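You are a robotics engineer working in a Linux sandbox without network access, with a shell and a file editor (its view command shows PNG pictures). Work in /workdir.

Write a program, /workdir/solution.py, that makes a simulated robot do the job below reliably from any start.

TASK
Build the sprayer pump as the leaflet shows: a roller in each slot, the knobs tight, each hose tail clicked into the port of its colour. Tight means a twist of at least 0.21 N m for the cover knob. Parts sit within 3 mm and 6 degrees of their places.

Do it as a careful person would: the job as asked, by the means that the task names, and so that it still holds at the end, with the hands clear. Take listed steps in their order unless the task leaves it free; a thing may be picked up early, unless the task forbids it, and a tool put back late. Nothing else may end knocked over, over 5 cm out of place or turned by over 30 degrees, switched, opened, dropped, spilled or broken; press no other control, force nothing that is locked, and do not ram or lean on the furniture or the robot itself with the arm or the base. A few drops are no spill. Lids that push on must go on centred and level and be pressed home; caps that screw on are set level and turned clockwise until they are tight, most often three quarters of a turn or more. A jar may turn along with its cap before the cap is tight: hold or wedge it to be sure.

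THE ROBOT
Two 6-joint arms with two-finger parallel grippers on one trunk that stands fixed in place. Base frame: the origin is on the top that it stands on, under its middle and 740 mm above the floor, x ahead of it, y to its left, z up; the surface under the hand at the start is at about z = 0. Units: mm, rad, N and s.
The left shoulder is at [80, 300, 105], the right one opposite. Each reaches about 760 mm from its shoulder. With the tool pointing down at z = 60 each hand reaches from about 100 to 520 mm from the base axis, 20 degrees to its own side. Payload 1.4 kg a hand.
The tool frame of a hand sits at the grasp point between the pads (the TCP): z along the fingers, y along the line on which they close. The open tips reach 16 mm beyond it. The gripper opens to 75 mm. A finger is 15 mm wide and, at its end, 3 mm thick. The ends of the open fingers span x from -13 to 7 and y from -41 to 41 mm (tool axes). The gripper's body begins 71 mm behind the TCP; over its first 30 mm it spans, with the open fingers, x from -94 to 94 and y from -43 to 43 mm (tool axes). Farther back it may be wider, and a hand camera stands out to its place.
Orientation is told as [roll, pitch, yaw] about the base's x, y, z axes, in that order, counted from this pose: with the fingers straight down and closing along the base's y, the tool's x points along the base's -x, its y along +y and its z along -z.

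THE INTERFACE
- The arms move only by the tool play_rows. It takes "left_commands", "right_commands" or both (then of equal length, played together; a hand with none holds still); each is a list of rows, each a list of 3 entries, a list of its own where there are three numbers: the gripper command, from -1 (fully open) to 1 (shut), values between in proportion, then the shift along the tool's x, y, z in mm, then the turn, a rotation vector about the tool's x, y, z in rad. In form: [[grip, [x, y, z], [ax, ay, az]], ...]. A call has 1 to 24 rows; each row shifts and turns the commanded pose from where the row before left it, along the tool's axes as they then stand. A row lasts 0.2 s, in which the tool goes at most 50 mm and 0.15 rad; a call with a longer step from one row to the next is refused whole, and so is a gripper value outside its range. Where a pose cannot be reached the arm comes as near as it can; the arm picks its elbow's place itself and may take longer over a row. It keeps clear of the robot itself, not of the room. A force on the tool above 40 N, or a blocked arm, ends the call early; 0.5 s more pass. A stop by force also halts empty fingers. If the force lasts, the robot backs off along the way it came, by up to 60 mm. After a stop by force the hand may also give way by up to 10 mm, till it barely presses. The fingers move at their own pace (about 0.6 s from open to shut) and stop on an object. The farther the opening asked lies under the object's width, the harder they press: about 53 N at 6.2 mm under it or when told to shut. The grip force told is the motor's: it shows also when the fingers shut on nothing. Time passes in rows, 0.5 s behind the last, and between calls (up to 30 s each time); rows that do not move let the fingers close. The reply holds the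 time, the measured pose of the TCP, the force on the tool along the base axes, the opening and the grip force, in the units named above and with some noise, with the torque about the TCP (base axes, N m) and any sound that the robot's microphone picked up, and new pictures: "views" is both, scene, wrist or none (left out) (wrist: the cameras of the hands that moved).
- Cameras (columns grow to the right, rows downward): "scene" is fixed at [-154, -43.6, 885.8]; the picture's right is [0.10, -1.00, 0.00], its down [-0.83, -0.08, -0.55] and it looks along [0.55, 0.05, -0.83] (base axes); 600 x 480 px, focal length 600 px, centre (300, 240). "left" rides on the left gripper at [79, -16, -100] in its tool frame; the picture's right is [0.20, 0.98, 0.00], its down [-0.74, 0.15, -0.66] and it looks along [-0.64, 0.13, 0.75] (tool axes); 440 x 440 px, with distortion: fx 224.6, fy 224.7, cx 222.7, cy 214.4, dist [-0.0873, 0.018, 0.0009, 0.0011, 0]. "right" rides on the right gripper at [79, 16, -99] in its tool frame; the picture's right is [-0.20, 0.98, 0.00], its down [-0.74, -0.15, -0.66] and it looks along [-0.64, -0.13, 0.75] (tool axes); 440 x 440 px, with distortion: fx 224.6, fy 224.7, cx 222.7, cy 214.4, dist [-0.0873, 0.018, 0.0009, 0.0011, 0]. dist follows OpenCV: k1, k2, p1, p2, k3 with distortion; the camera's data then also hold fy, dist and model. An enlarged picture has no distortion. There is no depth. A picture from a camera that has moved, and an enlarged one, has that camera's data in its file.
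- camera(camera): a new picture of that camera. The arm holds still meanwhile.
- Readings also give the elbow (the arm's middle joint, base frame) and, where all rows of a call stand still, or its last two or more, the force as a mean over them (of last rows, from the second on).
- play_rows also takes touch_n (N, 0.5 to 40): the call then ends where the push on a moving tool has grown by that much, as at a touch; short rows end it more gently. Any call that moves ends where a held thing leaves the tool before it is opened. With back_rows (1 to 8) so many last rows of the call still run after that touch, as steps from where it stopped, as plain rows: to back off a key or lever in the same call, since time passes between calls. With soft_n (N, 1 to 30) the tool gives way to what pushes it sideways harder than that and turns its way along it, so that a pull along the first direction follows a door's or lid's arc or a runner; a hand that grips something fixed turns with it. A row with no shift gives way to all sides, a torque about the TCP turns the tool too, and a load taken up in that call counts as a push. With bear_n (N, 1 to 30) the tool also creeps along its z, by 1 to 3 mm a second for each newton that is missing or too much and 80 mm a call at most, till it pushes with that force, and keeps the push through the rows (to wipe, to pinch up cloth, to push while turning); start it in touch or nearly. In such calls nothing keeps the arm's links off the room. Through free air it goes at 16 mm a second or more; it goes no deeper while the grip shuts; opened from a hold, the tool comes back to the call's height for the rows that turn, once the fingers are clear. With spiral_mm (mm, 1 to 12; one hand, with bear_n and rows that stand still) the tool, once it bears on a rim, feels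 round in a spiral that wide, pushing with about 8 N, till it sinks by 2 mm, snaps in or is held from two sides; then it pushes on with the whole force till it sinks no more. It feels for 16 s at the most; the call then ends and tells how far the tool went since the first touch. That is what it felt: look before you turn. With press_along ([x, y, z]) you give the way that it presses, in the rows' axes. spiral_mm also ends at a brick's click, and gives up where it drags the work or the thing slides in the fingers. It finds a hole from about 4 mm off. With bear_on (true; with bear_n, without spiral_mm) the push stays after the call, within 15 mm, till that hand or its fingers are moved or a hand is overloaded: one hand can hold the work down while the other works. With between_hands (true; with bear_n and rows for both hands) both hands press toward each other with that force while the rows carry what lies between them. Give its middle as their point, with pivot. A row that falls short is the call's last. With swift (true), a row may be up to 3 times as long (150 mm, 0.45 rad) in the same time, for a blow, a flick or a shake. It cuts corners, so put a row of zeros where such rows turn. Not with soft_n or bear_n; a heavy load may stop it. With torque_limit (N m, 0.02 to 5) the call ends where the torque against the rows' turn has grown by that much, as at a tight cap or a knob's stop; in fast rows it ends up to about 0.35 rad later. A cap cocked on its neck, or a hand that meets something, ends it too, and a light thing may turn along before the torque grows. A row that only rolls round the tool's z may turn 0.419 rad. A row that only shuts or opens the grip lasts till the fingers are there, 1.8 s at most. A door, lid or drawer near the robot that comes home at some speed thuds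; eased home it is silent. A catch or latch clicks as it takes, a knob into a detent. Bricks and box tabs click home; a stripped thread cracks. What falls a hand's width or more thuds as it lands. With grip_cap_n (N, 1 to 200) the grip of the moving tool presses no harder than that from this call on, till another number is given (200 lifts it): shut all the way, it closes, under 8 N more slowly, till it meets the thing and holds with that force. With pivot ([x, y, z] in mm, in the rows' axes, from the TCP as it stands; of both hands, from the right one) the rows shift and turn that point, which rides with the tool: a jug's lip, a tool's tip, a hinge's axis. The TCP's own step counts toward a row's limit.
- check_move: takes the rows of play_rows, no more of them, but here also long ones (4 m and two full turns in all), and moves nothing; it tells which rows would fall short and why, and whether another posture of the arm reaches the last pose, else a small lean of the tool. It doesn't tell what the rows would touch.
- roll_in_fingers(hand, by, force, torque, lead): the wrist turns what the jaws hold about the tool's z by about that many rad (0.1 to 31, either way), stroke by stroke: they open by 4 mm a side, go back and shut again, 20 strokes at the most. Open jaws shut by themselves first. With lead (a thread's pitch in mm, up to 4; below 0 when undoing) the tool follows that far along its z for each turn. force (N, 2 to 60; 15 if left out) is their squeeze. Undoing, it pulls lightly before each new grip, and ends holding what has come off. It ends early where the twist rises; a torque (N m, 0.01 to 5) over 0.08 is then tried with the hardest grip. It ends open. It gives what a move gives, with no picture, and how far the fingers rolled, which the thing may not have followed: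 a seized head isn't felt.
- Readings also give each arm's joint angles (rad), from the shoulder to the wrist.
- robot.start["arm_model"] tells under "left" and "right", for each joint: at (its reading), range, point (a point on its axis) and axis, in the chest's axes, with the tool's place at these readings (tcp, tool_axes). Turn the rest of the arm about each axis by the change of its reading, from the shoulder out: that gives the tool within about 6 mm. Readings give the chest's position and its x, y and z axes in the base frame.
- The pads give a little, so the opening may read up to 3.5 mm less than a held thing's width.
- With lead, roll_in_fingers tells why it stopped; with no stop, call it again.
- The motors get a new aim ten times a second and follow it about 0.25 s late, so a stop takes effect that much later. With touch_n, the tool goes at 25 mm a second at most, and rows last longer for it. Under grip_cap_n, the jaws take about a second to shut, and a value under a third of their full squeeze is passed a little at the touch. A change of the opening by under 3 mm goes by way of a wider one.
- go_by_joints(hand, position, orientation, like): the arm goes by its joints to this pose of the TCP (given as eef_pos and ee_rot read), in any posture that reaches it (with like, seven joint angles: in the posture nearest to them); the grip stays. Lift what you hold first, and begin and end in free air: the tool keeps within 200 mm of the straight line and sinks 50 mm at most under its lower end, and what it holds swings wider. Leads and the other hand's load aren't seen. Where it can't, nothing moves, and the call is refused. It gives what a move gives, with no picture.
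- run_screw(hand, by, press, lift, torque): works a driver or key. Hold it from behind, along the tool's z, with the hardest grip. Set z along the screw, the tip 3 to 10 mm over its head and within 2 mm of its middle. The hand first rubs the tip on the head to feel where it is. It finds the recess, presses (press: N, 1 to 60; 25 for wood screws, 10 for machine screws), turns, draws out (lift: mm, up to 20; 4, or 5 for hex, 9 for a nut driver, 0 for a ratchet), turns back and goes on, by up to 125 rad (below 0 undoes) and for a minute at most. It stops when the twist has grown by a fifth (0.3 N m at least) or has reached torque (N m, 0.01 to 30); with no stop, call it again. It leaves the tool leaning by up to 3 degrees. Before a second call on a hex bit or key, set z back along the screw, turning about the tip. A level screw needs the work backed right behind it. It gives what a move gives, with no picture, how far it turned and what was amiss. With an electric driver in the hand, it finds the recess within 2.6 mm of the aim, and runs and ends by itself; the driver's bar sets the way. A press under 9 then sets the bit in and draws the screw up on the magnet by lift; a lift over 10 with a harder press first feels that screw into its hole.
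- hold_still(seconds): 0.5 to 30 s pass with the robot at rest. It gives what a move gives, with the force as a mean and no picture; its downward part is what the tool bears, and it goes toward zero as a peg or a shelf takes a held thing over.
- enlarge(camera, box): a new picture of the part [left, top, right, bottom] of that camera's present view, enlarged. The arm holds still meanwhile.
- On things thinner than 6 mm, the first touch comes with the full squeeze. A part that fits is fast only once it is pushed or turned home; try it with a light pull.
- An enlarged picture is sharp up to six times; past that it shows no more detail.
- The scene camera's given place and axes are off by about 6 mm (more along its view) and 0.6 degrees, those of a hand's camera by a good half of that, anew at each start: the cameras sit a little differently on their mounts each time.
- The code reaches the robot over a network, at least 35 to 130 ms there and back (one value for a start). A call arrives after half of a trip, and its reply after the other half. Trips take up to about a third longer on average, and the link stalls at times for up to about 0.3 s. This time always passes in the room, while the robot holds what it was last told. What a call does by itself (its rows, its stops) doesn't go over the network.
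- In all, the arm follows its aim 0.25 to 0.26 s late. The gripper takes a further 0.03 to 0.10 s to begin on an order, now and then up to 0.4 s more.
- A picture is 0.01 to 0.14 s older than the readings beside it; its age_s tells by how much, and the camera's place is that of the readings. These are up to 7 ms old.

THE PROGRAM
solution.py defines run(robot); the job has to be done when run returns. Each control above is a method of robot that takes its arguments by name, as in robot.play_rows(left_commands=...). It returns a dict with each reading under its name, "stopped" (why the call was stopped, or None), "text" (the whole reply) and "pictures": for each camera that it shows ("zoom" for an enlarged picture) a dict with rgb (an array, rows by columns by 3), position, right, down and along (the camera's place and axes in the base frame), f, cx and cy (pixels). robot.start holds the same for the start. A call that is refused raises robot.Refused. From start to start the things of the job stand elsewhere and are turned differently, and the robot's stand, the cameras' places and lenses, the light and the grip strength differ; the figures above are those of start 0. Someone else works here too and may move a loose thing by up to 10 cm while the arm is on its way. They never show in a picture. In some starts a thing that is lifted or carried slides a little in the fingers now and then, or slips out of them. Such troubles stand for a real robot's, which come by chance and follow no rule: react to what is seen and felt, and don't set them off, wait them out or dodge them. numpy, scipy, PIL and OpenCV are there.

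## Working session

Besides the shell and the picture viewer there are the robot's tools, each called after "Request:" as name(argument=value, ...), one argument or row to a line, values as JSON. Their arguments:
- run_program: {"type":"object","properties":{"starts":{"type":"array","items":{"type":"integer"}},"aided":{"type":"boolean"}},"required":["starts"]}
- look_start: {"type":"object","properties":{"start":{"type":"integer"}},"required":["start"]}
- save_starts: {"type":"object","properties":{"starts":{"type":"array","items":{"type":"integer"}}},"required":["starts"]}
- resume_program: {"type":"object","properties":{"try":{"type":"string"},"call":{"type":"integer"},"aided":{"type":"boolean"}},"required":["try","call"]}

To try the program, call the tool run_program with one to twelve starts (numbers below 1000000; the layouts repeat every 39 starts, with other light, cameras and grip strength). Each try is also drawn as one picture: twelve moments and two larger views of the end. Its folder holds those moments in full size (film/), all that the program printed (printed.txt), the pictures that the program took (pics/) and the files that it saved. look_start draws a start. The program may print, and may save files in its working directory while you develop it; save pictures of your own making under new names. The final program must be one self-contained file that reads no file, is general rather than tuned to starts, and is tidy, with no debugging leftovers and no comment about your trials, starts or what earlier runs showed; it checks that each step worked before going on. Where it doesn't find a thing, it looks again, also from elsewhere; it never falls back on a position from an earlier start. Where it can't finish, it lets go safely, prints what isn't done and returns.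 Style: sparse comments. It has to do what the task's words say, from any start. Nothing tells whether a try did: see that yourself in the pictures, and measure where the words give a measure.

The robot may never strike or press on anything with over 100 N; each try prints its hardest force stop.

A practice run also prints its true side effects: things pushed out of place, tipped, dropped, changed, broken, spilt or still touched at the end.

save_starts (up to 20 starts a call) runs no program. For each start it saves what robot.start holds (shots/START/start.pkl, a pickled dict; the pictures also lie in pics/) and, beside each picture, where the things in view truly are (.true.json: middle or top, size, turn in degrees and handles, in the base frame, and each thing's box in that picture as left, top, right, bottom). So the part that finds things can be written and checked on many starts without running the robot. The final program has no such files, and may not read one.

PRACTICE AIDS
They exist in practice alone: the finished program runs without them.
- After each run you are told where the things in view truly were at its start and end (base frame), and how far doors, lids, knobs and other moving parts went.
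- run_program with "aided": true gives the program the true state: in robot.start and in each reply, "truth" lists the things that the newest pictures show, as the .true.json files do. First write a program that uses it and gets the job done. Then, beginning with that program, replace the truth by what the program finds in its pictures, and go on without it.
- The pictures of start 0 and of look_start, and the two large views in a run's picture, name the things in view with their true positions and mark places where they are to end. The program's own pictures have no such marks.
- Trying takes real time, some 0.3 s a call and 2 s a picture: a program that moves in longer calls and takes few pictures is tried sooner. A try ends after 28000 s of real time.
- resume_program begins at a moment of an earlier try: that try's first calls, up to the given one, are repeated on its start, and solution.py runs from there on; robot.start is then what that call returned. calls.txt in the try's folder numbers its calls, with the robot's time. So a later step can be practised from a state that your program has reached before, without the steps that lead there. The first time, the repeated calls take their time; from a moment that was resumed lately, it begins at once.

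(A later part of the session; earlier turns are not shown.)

Request:
run_program(
  starts=[76,77,78,79,80,81,82,83,84,85,86,87],
)

```text
start 76: the program ran to its end; ended at 1510 s after 1023 calls; force stops 2, the hardest at 40 N; side effects: none; picture: runs/051_start76/film.png
truly, at the start (base frame, mm): rotor middle [537.0, 134.0, 60.0], turned -135.0 degrees; roller middle [527.0, 258.0, 30.0], turned -135.0 degrees; roller middle [491.0, 223.0, 30.0], turned -135.0 degrees; roller middle [456.0, 187.0, 30.0], turned -135.0 degrees; roller middle [490.0, 295.0, 30.0], turned -135.0 degrees; roller middle [455.0, 260.0, 30.0], turned -135.0 degrees; roller middle [419.0, 224.0, 30.0], turned -135.0 degrees; pump cover middle [261.0, -140.0, 39.0], turned -135.0 degrees; bearing middle [329.0, 166.0, 24.0], turned -135.0 degrees; cover knob middle [202.0, -4.0, 26.0], turned -135.0 degrees; cover knob middle [158.0, -47.0, 26.0], turned -135.0 degrees; cover knob middle [114.0, -91.0, 26.0], turned -135.0 degrees; green hose tail middle [279.0, 117.0, 43.0], turned -135.0 degrees; red hose tail middle [237.0, 74.0, 43.0], turned -135.0 degrees; lid middle [315.0, -428.0, 173.0], turned -135.0 degrees; spray can middle [315.0, -428.0, 89.0], turned -135.0 degrees
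truly, at the end (base frame, mm): rotor middle [361.0, 49.0, 70.0], turned -135.0 degrees; roller middle [385.0, 43.0, 50.0], turned -158.0 degrees; roller middle [345.0, 32.0, 50.0], turned 142.0 degrees; roller middle [378.0, 66.0, 50.0], turned -125.0 degrees; roller middle [355.0, 73.0, 50.0], turned -66.0 degrees; roller middle [338.0, 56.0, 50.0], turned 82.0 degrees; pump cover middle [371.0, 40.0, 79.0], turned -135.0 degrees; bearing middle [362.0, 49.0, 86.0], turned -151.0 degrees; cover knob middle [404.0, 7.0, 88.0], turned -49.0 degrees; cover knob middle [379.0, 99.0, 88.0], turned -29.0 degrees; cover knob middle [312.0, 32.0, 88.0], turned -34.0 degrees; green hose tail middle [426.0, 106.0, 69.0], turned -135.0 degrees; red hose tail middle [304.0, -15.0, 69.0], turned -135.0 degrees; lid middle [315.0, -428.0, 173.0], turned -135.0 degrees; spray can middle [315.0, -428.0, 89.0], turned -135.0 degrees; pump body middle [371.0, 40.0, 49.0], turned -135.0 degrees
The pump is built.

start 77: the program ran to its end; ended at 1396 s after 1009 calls; force stops 0; side effects: none; picture: runs/051_start77/film.png
truly, at the start (base frame, mm): rotor middle [537.0, 134.0, 60.0], turned -135.0 degrees; roller middle [527.0, 258.0, 30.0], turned -135.0 degrees; roller middle [491.0, 223.0, 30.0], turned -135.0 degrees; roller middle [456.0, 187.0, 30.0], turned -135.0 degrees; roller middle [490.0, 295.0, 30.0], turned -135.0 degrees; roller middle [455.0, 260.0, 30.0], turned -135.0 degrees; roller middle [419.0, 224.0, 30.0], turned -135.0 degrees; pump cover middle [261.0, -140.0, 39.0], turned -135.0 degrees; bearing middle [329.0, 166.0, 24.0], turned -135.0 degrees; cover knob middle [202.0, -4.0, 26.0], turned -135.0 degrees; cover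 knob middle [158.0, -47.0, 26.0], turned -135.0 degrees; cover knob middle [114.0, -91.0, 26.0], turned -135.0 degrees; green hose tail middle [279.0, 117.0, 43.0], turned -135.0 degrees; red hose tail middle [237.0, 74.0, 43.0], turned -135.0 degrees; lid middle [315.0, -428.0, 173.0], turned -135.0 degrees; spray can middle [315.0, -428.0, 89.0], turned -135.0 degrees
truly, at the end (base frame, mm): rotor middle [361.0, 50.0, 70.0], turned -135.0 degrees; roller middle [383.0, 43.0, 50.0], turned -142.0 degrees; roller middle [366.0, 27.0, 50.0], turned 162.0 degrees; roller middle [343.0, 33.0, 50.0], turned 129.0 degrees; roller middle [377.0, 67.0, 50.0], turned -115.0 degrees; roller middle [354.0, 73.0, 50.0], turned -89.0 degrees; roller middle [338.0, 56.0, 50.0], turned 85.0 degrees; pump cover middle [370.0, 40.0, 79.0], turned -135.0 degrees; bearing middle [360.0, 50.0, 86.0], turned -155.0 degrees; cover knob middle [403.0, 8.0, 88.0], turned -85.0 degrees; cover knob middle [311.0, 33.0, 88.0], turned -123.0 degrees; cover knob middle [378.0, 100.0, 88.0], turned -25.0 degrees; green hose tail middle [425.0, 107.0, 69.0], turned -135.0 degrees; red hose tail middle [303.0, -14.0, 69.0], turned -135.0 degrees; lid middle [315.0, -428.0, 173.0], turned -135.0 degrees; spray can middle [315.0, -428.0, 89.0], turned -135.0 degrees
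knob 2: it is no longer where it was
The pump is built.

start 78: the program ran to its end; ended at 1387 s after 980 calls; force stops 0; side effects: none; picture: runs/051_start78/film.png
truly, at the start (base frame, mm): rotor middle [537.0, 134.0, 60.0], turned -135.0 degrees; roller middle [527.0, 258.0, 30.0], turned -135.0 degrees; roller middle [491.0, 223.0, 30.0], turned -135.0 degrees; roller middle [456.0, 187.0, 30.0], turned -135.0 degrees; roller middle [490.0, 295.0, 30.0], turned -135.0 degrees; roller middle [455.0, 260.0, 30.0], turned -135.0 degrees; roller middle [419.0, 224.0, 30.0], turned -135.0 degrees; pump cover middle [261.0, -140.0, 39.0], turned -135.0 degrees; bearing middle [329.0, 166.0, 24.0], turned -135.0 degrees; cover knob middle [202.0, -4.0, 26.0], turned -135.0 degrees; cover knob middle [158.0, -47.0, 26.0], turned -135.0 degrees; cover knob middle [114.0, -91.0, 26.0], turned -135.0 degrees; green hose tail middle [279.0, 117.0, 43.0], turned -135.0 degrees; lid middle [315.0, -428.0, 173.0], turned -135.0 degrees; spray can middle [315.0, -428.0, 89.0], turned -135.0 degrees; ear defenders middle [159.0, -499.0, 41.0], turned -155.0 degrees
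truly, at the end (base frame, mm): rotor middle [361.0, 50.0, 70.0], turned -136.0 degrees; roller middle [384.0, 43.0, 50.0], turned -143.0 degrees; roller middle [344.0, 33.0, 50.0], turned 135.0 degrees; roller middle [378.0, 66.0, 50.0], turned -121.0 degrees; roller middle [356.0, 72.0, 50.0], turned -68.0 degrees; roller middle [337.0, 57.0, 50.0], turned 65.0 degrees; pump cover middle [371.0, 40.0, 79.0], turned -136.0 degrees; bearing middle [361.0, 50.0, 86.0], turned -144.0 degrees; cover knob middle [403.0, 7.0, 88.0], turned -73.0 degrees; cover knob middle [311.0, 33.0, 88.0], turned -32.0 degrees; red hose tail middle [303.0, -14.0, 69.0], turned -135.0 degrees; lid middle [315.0, -428.0, 173.0], turned -135.0 degrees; spray can middle [315.0, -428.0, 89.0], turned -135.0 degrees; ear defenders middle [159.0, -499.0, 41.0], turned -155.0 degrees; pump body middle [370.0, 41.0, 49.0], turned -135.0 degrees; sprayer pump board middle [357.0, 53.0, 15.0], turned -135.0 degrees
The pump is built.

start 79: the program ran to its end; ended at 1504 s after 1036 calls; force stops 0; side effects: none; picture: runs/051_start79/film.png
truly, at the start (base frame, mm): rotor middle [537.0, 134.0, 60.0], turned -135.0 degrees; roller middle [527.0, 258.0, 30.0], turned -135.0 degrees; roller middle [491.0, 223.0, 30.0], turned -135.0 degrees; roller middle [456.0, 187.0, 30.0], turned -135.0 degrees; roller middle [490.0, 295.0, 30.0], turned -135.0 degrees; roller middle [455.0, 260.0, 30.0], turned -135.0 degrees; roller middle [419.0, 224.0, 30.0], turned -135.0 degrees; pump cover middle [261.0, -140.0, 39.0], turned -135.0 degrees; bearing middle [329.0, 166.0, 24.0], turned -135.0 degrees; cover knob middle [202.0, -4.0, 26.0], turned -135.0 degrees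; cover knob middle [158.0, -47.0, 26.0], turned -135.0 degrees; cover knob middle [114.0, -91.0, 26.0], turned -135.0 degrees; green hose tail middle [279.0, 117.0, 43.0], turned -135.0 degrees; red hose tail middle [237.0, 74.0, 43.0], turned -135.0 degrees; lid middle [315.0, -428.0, 173.0], turned -135.0 degrees; spray can middle [315.0, -428.0, 89.0], turned -135.0 degrees
truly, at the end (base frame, mm): rotor middle [360.0, 50.0, 70.0], turned -135.0 degrees; roller middle [384.0, 44.0, 50.0], turned -147.0 degrees; roller middle [367.0, 27.0, 50.0], turned 160.0 degrees; roller middle [344.0, 33.0, 50.0], turned 123.0 degrees; roller middle [379.0, 68.0, 50.0], turned -103.0 degrees; roller middle [355.0, 73.0, 50.0], turned -108.0 degrees; roller middle [338.0, 56.0, 50.0], turned 74.0 degrees; pump cover middle [370.0, 40.0, 79.0], turned -135.0 degrees; bearing middle [361.0, 50.0, 86.0], turned -155.0 degrees; cover knob middle [403.0, 8.0, 88.0], turned -84.0 degrees; cover knob middle [379.0, 100.0, 88.0], turned -40.0 degrees; cover knob middle [311.0, 32.0, 88.0], turned 71.0 degrees; green hose tail middle [425.0, 107.0, 69.0], turned -135.0 degrees; red hose tail middle [303.0, -14.0, 69.0], turned -135.0 degrees; lid middle [315.0, -428.0, 173.0], turned -135.0 degrees; spray can middle [315.0, -428.0, 89.0], turned -135.0 degrees
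knob 3: it is no longer where it was
The pump is built.

start 80: the program ran to its end; ended at 1379 s after 958 calls; force stops 0; side effects: none; picture: runs/051_start80/film.png
truly, at the start (base frame, mm): rotor middle [537.0, 134.0, 60.0], turned -135.0 degrees; roller middle [527.0, 258.0, 30.0], turned -135.0 degrees; roller middle [491.0, 223.0, 30.0], turned -135.0 degrees; roller middle [456.0, 187.0, 30.0], turned -135.0 degrees; roller middle [490.0, 295.0, 30.0], turned -135.0 degrees; roller middle [455.0, 260.0, 30.0], turned -135.0 degrees; roller middle [419.0, 224.0, 30.0], turned -135.0 degrees; pump cover middle [261.0, -140.0, 39.0], turned -135.0 degrees; bearing middle [329.0, 166.0, 24.0], turned -135.0 degrees; cover knob middle [202.0, -4.0, 26.0], turned -135.0 degrees; cover knob middle [158.0, -47.0, 26.0], turned -135.0 degrees; cover knob middle [114.0, -91.0, 26.0], turned -135.0 degrees; green hose tail middle [279.0, 117.0, 43.0], turned -135.0 degrees; red hose tail middle [237.0, 74.0, 43.0], turned -135.0 degrees; lid middle [315.0, -428.0, 173.0], turned -135.0 degrees; spray can middle [315.0, -428.0, 89.0], turned -135.0 degrees
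truly, at the end (base frame, mm): rotor middle [361.0, 50.0, 70.0], turned -135.0 degrees; roller middle [386.0, 44.0, 50.0], turned -141.0 degrees; roller middle [344.0, 34.0, 50.0], turned 122.0 degrees; roller middle [378.0, 67.0, 50.0], turned -118.0 degrees; roller middle [356.0, 72.0, 50.0], turned -67.0 degrees; roller middle [339.0, 56.0, 50.0], turned 82.0 degrees; pump cover middle [371.0, 40.0, 79.0], turned -135.0 degrees; bearing middle [362.0, 50.0, 86.0], turned -141.0 degrees; cover knob middle [403.0, 7.0, 88.0], turned -74.0 degrees; cover knob middle [379.0, 100.0, 88.0], turned -29.0 degrees; cover knob middle [312.0, 32.0, 88.0], turned -32.0 degrees; green hose tail middle [426.0, 107.0, 69.0], turned -136.0 degrees; red hose tail middle [304.0, -14.0, 69.0], turned -135.0 degrees; lid middle [315.0, -428.0, 173.0], turned -135.0 degrees; spray can middle [315.0, -428.0, 89.0], turned -135.0 degrees; pump body middle [371.0, 41.0, 49.0], turned -135.0 degrees
The pump is built.

start 81: the program ran to its end; ended at 1354 s after 978 calls; force stops 0; side effects: none; picture: runs/051_start81/film.png
truly, at the start (base frame, mm): rotor middle [537.0, 134.0, 60.0], turned -135.0 degrees; roller middle [527.0, 258.0, 30.0], turned -135.0 degrees; roller middle [491.0, 223.0, 30.0], turned -135.0 degrees; roller middle [456.0, 187.0, 30.0], turned -135.0 degrees; roller middle [490.0, 295.0, 30.0], turned -135.0 degrees; roller middle [455.0, 260.0, 30.0], turned -135.0 degrees; roller middle [419.0, 224.0, 30.0], turned -135.0 degrees; pump cover middle [261.0, -140.0, 39.0], turned -135.0 degrees; bearing middle [329.0, 166.0, 24.0], turned -135.0 degrees; cover knob middle [202.0, -4.0, 26.0], turned -135.0 degrees; cover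 knob middle [158.0, -47.0, 26.0], turned -135.0 degrees; cover knob middle [114.0, -91.0, 26.0], turned -135.0 degrees; lid middle [315.0, -428.0, 173.0], turned -135.0 degrees; spray can middle [315.0, -428.0, 89.0], turned -135.0 degrees; ear defenders middle [159.0, -499.0, 41.0], turned -155.0 degrees; pump body middle [370.0, 40.0, 49.0], turned -135.0 degrees
truly, at the end (base frame, mm): rotor middle [361.0, 50.0, 70.0], turned -135.0 degrees; roller middle [384.0, 43.0, 50.0], turned -142.0 degrees; roller middle [344.0, 33.0, 50.0], turned 127.0 degrees; roller middle [377.0, 66.0, 50.0], turned -105.0 degrees; roller middle [354.0, 72.0, 50.0], turned -100.0 degrees; roller middle [338.0, 56.0, 50.0], turned 77.0 degrees; pump cover middle [370.0, 40.0, 79.0], turned -135.0 degrees; bearing middle [361.0, 50.0, 86.0], turned -150.0 degrees; cover knob middle [403.0, 7.0, 88.0], turned -87.0 degrees; cover knob middle [379.0, 99.0, 88.0], turned -43.0 degrees; cover knob middle [311.0, 32.0, 88.0], turned -41.0 degrees; green hose tail middle [426.0, 107.0, 69.0], turned -135.0 degrees; red hose tail middle [303.0, -14.0, 69.0], turned -135.0 degrees; lid middle [315.0, -428.0, 173.0], turned -135.0 degrees; spray can middle [315.0, -428.0, 89.0], turned -135.0 degrees; ear defenders middle [159.0, -499.0, 41.0], turned -155.0 degrees
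The pump is built.

start 82: the program ran to its end; ended at 1314 s after 937 calls; force stops 0; side effects: none; picture: runs/051_start82/film.png
truly, at the start (base frame, mm): rotor middle [537.0, 134.0, 60.0], turned -135.0 degrees; roller middle [527.0, 258.0, 30.0], turned -135.0 degrees; roller middle [491.0, 223.0, 30.0], turned -135.0 degrees; roller middle [456.0, 187.0, 30.0], turned -135.0 degrees; roller middle [490.0, 295.0, 30.0], turned -135.0 degrees; roller middle [455.0, 260.0, 30.0], turned -135.0 degrees; roller middle [419.0, 224.0, 30.0], turned -135.0 degrees; pump cover middle [261.0, -140.0, 39.0], turned -135.0 degrees; bearing middle [329.0, 166.0, 24.0], turned -135.0 degrees; cover knob middle [202.0, -4.0, 26.0], turned -135.0 degrees; cover knob middle [158.0, -47.0, 26.0], turned -135.0 degrees; cover knob middle [114.0, -91.0, 26.0], turned -135.0 degrees; green hose tail middle [279.0, 117.0, 43.0], turned -135.0 degrees; red hose tail middle [237.0, 74.0, 43.0], turned -135.0 degrees; lid middle [315.0, -428.0, 173.0], turned -135.0 degrees; spray can middle [315.0, -428.0, 89.0], turned -135.0 degrees
truly, at the end (base frame, mm): rotor middle [361.0, 51.0, 70.0], turned -136.0 degrees; roller middle [384.0, 44.0, 50.0], turned -141.0 degrees; roller middle [343.0, 34.0, 50.0], turned 143.0 degrees; roller middle [377.0, 67.0, 50.0], turned -124.0 degrees; roller middle [355.0, 74.0, 50.0], turned -68.0 degrees; roller middle [338.0, 57.0, 50.0], turned 81.0 degrees; pump cover middle [371.0, 41.0, 79.0], turned -135.0 degrees; bearing middle [361.0, 50.0, 86.0], turned -148.0 degrees; cover knob middle [403.0, 8.0, 88.0], turned -78.0 degrees; cover knob middle [379.0, 100.0, 88.0], turned -32.0 degrees; cover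 knob middle [311.0, 33.0, 88.0], turned -38.0 degrees; green hose tail middle [425.0, 107.0, 69.0], turned -135.0 degrees; red hose tail middle [303.0, -14.0, 69.0], turned -137.0 degrees; lid middle [315.0, -428.0, 173.0], turned -135.0 degrees; spray can middle [315.0, -428.0, 89.0], turned -135.0 degrees; pump body middle [370.0, 41.0, 49.0], turned -135.0 degrees
The pump is built.

start 83: the program ran to its end; ended at 1450 s after 1026 calls; force stops 0; side effects: none; picture: runs/051_start83/film.png
truly, at the start (base frame, mm): rotor middle [537.0, 134.0, 60.0], turned -135.0 degrees; roller middle [527.0, 258.0, 30.0], turned -135.0 degrees; roller middle [491.0, 223.0, 30.0], turned -135.0 degrees; roller middle [456.0, 187.0, 30.0], turned -135.0 degrees; roller middle [490.0, 295.0, 30.0], turned -135.0 degrees; roller middle [455.0, 260.0, 30.0], turned -135.0 degrees; roller middle [419.0, 224.0, 30.0], turned -135.0 degrees; pump cover middle [261.0, -140.0, 39.0], turned -135.0 degrees; bearing middle [329.0, 166.0, 24.0], turned -135.0 degrees; cover knob middle [202.0, -4.0, 26.0], turned -135.0 degrees; cover knob middle [158.0, -47.0, 26.0], turned -135.0 degrees; cover knob middle [114.0, -91.0, 26.0], turned -135.0 degrees; green hose tail middle [279.0, 117.0, 43.0], turned -135.0 degrees; red hose tail middle [237.0, 74.0, 43.0], turned -135.0 degrees; lid middle [315.0, -428.0, 173.0], turned -135.0 degrees; spray can middle [315.0, -428.0, 89.0], turned -135.0 degrees
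truly, at the end (base frame, mm): rotor middle [361.0, 50.0, 70.0], turned -135.0 degrees; roller middle [384.0, 44.0, 50.0], turned -143.0 degrees; roller middle [367.0, 28.0, 50.0], turned 172.0 degrees; roller middle [344.0, 33.0, 50.0], turned 129.0 degrees; roller middle [377.0, 67.0, 50.0], turned -106.0 degrees; roller middle [354.0, 73.0, 50.0], turned -64.0 degrees; roller middle [337.0, 56.0, 50.0], turned 79.0 degrees; pump cover middle [370.0, 41.0, 79.0], turned -135.0 degrees; bearing middle [361.0, 50.0, 86.0], turned -150.0 degrees; cover knob middle [403.0, 8.0, 88.0], turned -89.0 degrees; cover knob middle [378.0, 100.0, 88.0], turned -30.0 degrees; cover knob middle [311.0, 33.0, 88.0], turned -33.0 degrees; green hose tail middle [425.0, 107.0, 69.0], turned -135.0 degrees; red hose tail middle [303.0, -14.0, 69.0], turned -135.0 degrees; lid middle [315.0, -428.0, 173.0], turned -135.0 degrees; spray can middle [315.0, -428.0, 89.0], turned -135.0 degrees
The pump is built.

start 84: the program ran to its end; ended at 1364 s after 963 calls; force stops 0; side effects: none; picture: runs/051_start84/film.png
truly, at the start (base frame, mm): rotor middle [537.0, 134.0, 60.0], turned -135.0 degrees; roller middle [527.0, 258.0, 30.0], turned -135.0 degrees; roller middle [491.0, 223.0, 30.0], turned -135.0 degrees; roller middle [456.0, 187.0, 30.0], turned -135.0 degrees; roller middle [490.0, 295.0, 30.0], turned -135.0 degrees; roller middle [455.0, 260.0, 30.0], turned -135.0 degrees; roller middle [419.0, 224.0, 30.0], turned -135.0 degrees; pump cover middle [261.0, -140.0, 39.0], turned -135.0 degrees; bearing middle [329.0, 166.0, 24.0], turned -135.0 degrees; cover knob middle [202.0, -4.0, 26.0], turned -135.0 degrees; cover knob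 middle [158.0, -47.0, 26.0], turned -135.0 degrees; cover knob middle [114.0, -91.0, 26.0], turned -135.0 degrees; green hose tail middle [279.0, 117.0, 43.0], turned -135.0 degrees; red hose tail middle [237.0, 74.0, 43.0], turned -135.0 degrees; lid middle [315.0, -428.0, 173.0], turned -135.0 degrees; spray can middle [315.0, -428.0, 89.0], turned -135.0 degrees
truly, at the end (base frame, mm): rotor middle [361.0, 51.0, 70.0], turned -136.0 degrees; roller middle [383.0, 44.0, 50.0], turned -144.0 degrees; roller middle [344.0, 34.0, 50.0], turned 144.0 degrees; roller middle [377.0, 67.0, 50.0], turned -141.0 degrees; roller middle [355.0, 74.0, 50.0], turned -65.0 degrees; roller middle [337.0, 58.0, 50.0], turned 80.0 degrees; pump cover middle [370.0, 41.0, 79.0], turned -135.0 degrees; bearing middle [360.0, 51.0, 86.0], turned -147.0 degrees; cover knob middle [403.0, 8.0, 88.0], turned -64.0 degrees; cover knob middle [379.0, 100.0, 88.0], turned -40.0 degrees; cover knob middle [311.0, 33.0, 88.0], turned -33.0 degrees; green hose tail middle [425.0, 108.0, 69.0], turned -134.0 degrees; red hose tail middle [303.0, -14.0, 69.0], turned -135.0 degrees; lid middle [315.0, -428.0, 173.0], turned -135.0 degrees; spray can middle [315.0, -428.0, 89.0], turned -135.0 degrees; pump body middle [370.0, 41.0, 49.0], turned -135.0 degrees
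rotor: it has slid in the fingers
The pump is built.

start 85: the program ran to its end; ended at 1376 s after 997 calls; force stops 0; side effects: none; picture: runs/051_start85/film.png
truly, at the start (base frame, mm): rotor middle [537.0, 134.0, 60.0], turned -135.0 degrees; roller middle [527.0, 258.0, 30.0], turned -135.0 degrees; roller middle [491.0, 223.0, 30.0], turned -135.0 degrees; roller middle [456.0, 187.0, 30.0], turned -135.0 degrees; roller middle [490.0, 295.0, 30.0], turned -135.0 degrees; roller middle [455.0, 260.0, 30.0], turned -135.0 degrees; roller middle [419.0, 224.0, 30.0], turned -135.0 degrees; pump cover middle [261.0, -140.0, 39.0], turned -135.0 degrees; bearing middle [329.0, 166.0, 24.0], turned -135.0 degrees; cover knob middle [202.0, -4.0, 26.0], turned -135.0 degrees; cover knob middle [158.0, -47.0, 26.0], turned -135.0 degrees; cover knob middle [114.0, -91.0, 26.0], turned -135.0 degrees; red hose tail middle [237.0, 74.0, 43.0], turned -135.0 degrees; lid middle [315.0, -428.0, 173.0], turned -135.0 degrees; spray can middle [315.0, -428.0, 89.0], turned -135.0 degrees; ear defenders middle [159.0, -499.0, 41.0], turned -155.0 degrees
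truly, at the end (base frame, mm): rotor middle [360.0, 50.0, 70.0], turned -135.0 degrees; roller middle [383.0, 44.0, 50.0], turned -143.0 degrees; roller middle [343.0, 32.0, 50.0], turned 131.0 degrees; roller middle [377.0, 67.0, 50.0], turned -123.0 degrees; roller middle [354.0, 73.0, 50.0], turned -65.0 degrees; roller middle [338.0, 56.0, 50.0], turned 88.0 degrees; pump cover middle [371.0, 41.0, 79.0], turned -135.0 degrees; bearing middle [361.0, 50.0, 86.0], turned -146.0 degrees; cover knob middle [403.0, 8.0, 88.0], turned -71.0 degrees; cover knob middle [379.0, 100.0, 88.0], turned -26.0 degrees; cover knob middle [311.0, 33.0, 88.0], turned -34.0 degrees; green hose tail middle [425.0, 107.0, 69.0], turned -136.0 degrees; red hose tail middle [303.0, -14.0, 69.0], turned -135.0 degrees; lid middle [315.0, -428.0, 173.0], turned -135.0 degrees; spray can middle [315.0, -428.0, 89.0], turned -135.0 degrees; pump body middle [370.0, 41.0, 49.0], turned -135.0 degrees
The pump is built.

start 86: the program ran to its end; ended at 1373 s after 952 calls; force stops 0; side effects: none; picture: runs/051_start86/film.png
truly, at the start (base frame, mm): rotor middle [537.0, 134.0, 60.0], turned -135.0 degrees; roller middle [527.0, 258.0, 30.0], turned -135.0 degrees; roller middle [491.0, 223.0, 30.0], turned -135.0 degrees; roller middle [456.0, 187.0, 30.0], turned -135.0 degrees; roller middle [490.0, 295.0, 30.0], turned -135.0 degrees; roller middle [455.0, 260.0, 30.0], turned -135.0 degrees; roller middle [419.0, 224.0, 30.0], turned -135.0 degrees; pump cover middle [261.0, -140.0, 39.0], turned -135.0 degrees; bearing middle [329.0, 166.0, 24.0], turned -135.0 degrees; cover knob middle [202.0, -4.0, 26.0], turned -135.0 degrees; cover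 knob middle [158.0, -47.0, 26.0], turned -135.0 degrees; cover knob middle [114.0, -91.0, 26.0], turned -135.0 degrees; green hose tail middle [279.0, 117.0, 43.0], turned -135.0 degrees; red hose tail middle [237.0, 74.0, 43.0], turned -135.0 degrees; lid middle [315.0, -428.0, 173.0], turned -135.0 degrees; spray can middle [315.0, -428.0, 89.0], turned -135.0 degrees
truly, at the end (base frame, mm): rotor middle [361.0, 50.0, 70.0], turned -135.0 degrees; roller middle [383.0, 45.0, 50.0], turned -144.0 degrees; roller middle [344.0, 33.0, 50.0], turned 136.0 degrees; roller middle [377.0, 68.0, 50.0], turned -120.0 degrees; roller middle [354.0, 74.0, 50.0], turned -59.0 degrees; roller middle [338.0, 56.0, 50.0], turned 82.0 degrees; pump cover middle [370.0, 40.0, 79.0], turned -135.0 degrees; bearing middle [361.0, 50.0, 86.0], turned -149.0 degrees; cover knob middle [403.0, 8.0, 88.0], turned -66.0 degrees; cover knob middle [378.0, 100.0, 88.0], turned -45.0 degrees; cover knob middle [311.0, 32.0, 88.0], turned -36.0 degrees; green hose tail middle [425.0, 107.0, 69.0], turned -135.0 degrees; red hose tail middle [303.0, -14.0, 69.0], turned -135.0 degrees; lid middle [315.0, -428.0, 173.0], turned -135.0 degrees; spray can middle [315.0, -428.0, 89.0], turned -135.0 degrees; pump body middle [370.0, 41.0, 49.0], turned -135.0 degrees
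knob 2: it is no longer where it was
The pump is built.

start 87: the program ran to its end; ended at 1405 s after 1003 calls; force stops 0; side effects: none; picture: runs/051_start87/film.png
truly, at the start (base frame, mm): rotor middle [537.0, 134.0, 60.0], turned -135.0 degrees; roller middle [527.0, 258.0, 30.0], turned -135.0 degrees; roller middle [491.0, 223.0, 30.0], turned -135.0 degrees; roller middle [456.0, 187.0, 30.0], turned -135.0 degrees; roller middle [490.0, 295.0, 30.0], turned -135.0 degrees; roller middle [455.0, 260.0, 30.0], turned -135.0 degrees; roller middle [419.0, 224.0, 30.0], turned -135.0 degrees; pump cover middle [261.0, -140.0, 39.0], turned -135.0 degrees; bearing middle [329.0, 166.0, 24.0], turned -135.0 degrees; cover knob middle [202.0, -4.0, 26.0], turned -135.0 degrees; cover knob middle [158.0, -47.0, 26.0], turned -135.0 degrees; cover knob middle [114.0, -91.0, 26.0], turned -135.0 degrees; green hose tail middle [279.0, 117.0, 43.0], turned -135.0 degrees; red hose tail middle [237.0, 74.0, 43.0], turned -135.0 degrees; lid middle [315.0, -428.0, 173.0], turned -135.0 degrees; spray can middle [315.0, -428.0, 89.0], turned -135.0 degrees
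truly, at the end (base frame, mm): rotor middle [361.0, 49.0, 70.0], turned -135.0 degrees; roller middle [385.0, 43.0, 50.0], turned -142.0 degrees; roller middle [344.0, 33.0, 50.0], turned 136.0 degrees; roller middle [379.0, 67.0, 50.0], turned -108.0 degrees; roller middle [355.0, 74.0, 50.0], turned -51.0 degrees; roller middle [338.0, 56.0, 50.0], turned 85.0 degrees; pump cover middle [370.0, 40.0, 79.0], turned -135.0 degrees; bearing middle [361.0, 50.0, 86.0], turned -144.0 degrees; cover knob middle [403.0, 7.0, 88.0], turned -85.0 degrees; cover knob middle [379.0, 99.0, 88.0], turned -29.0 degrees; cover knob middle [311.0, 32.0, 88.0], turned -33.0 degrees; green hose tail middle [425.0, 107.0, 69.0], turned -136.0 degrees; red hose tail middle [303.0, -15.0, 69.0], turned -135.0 degrees; lid middle [315.0, -428.0, 173.0], turned -135.0 degrees; spray can middle [315.0, -428.0, 89.0], turned -135.0 degrees; ear defenders middle [159.0, -499.0, 41.0], turned -155.0 degrees
rotor: it slipped out of the fingers
The pump is built.
```

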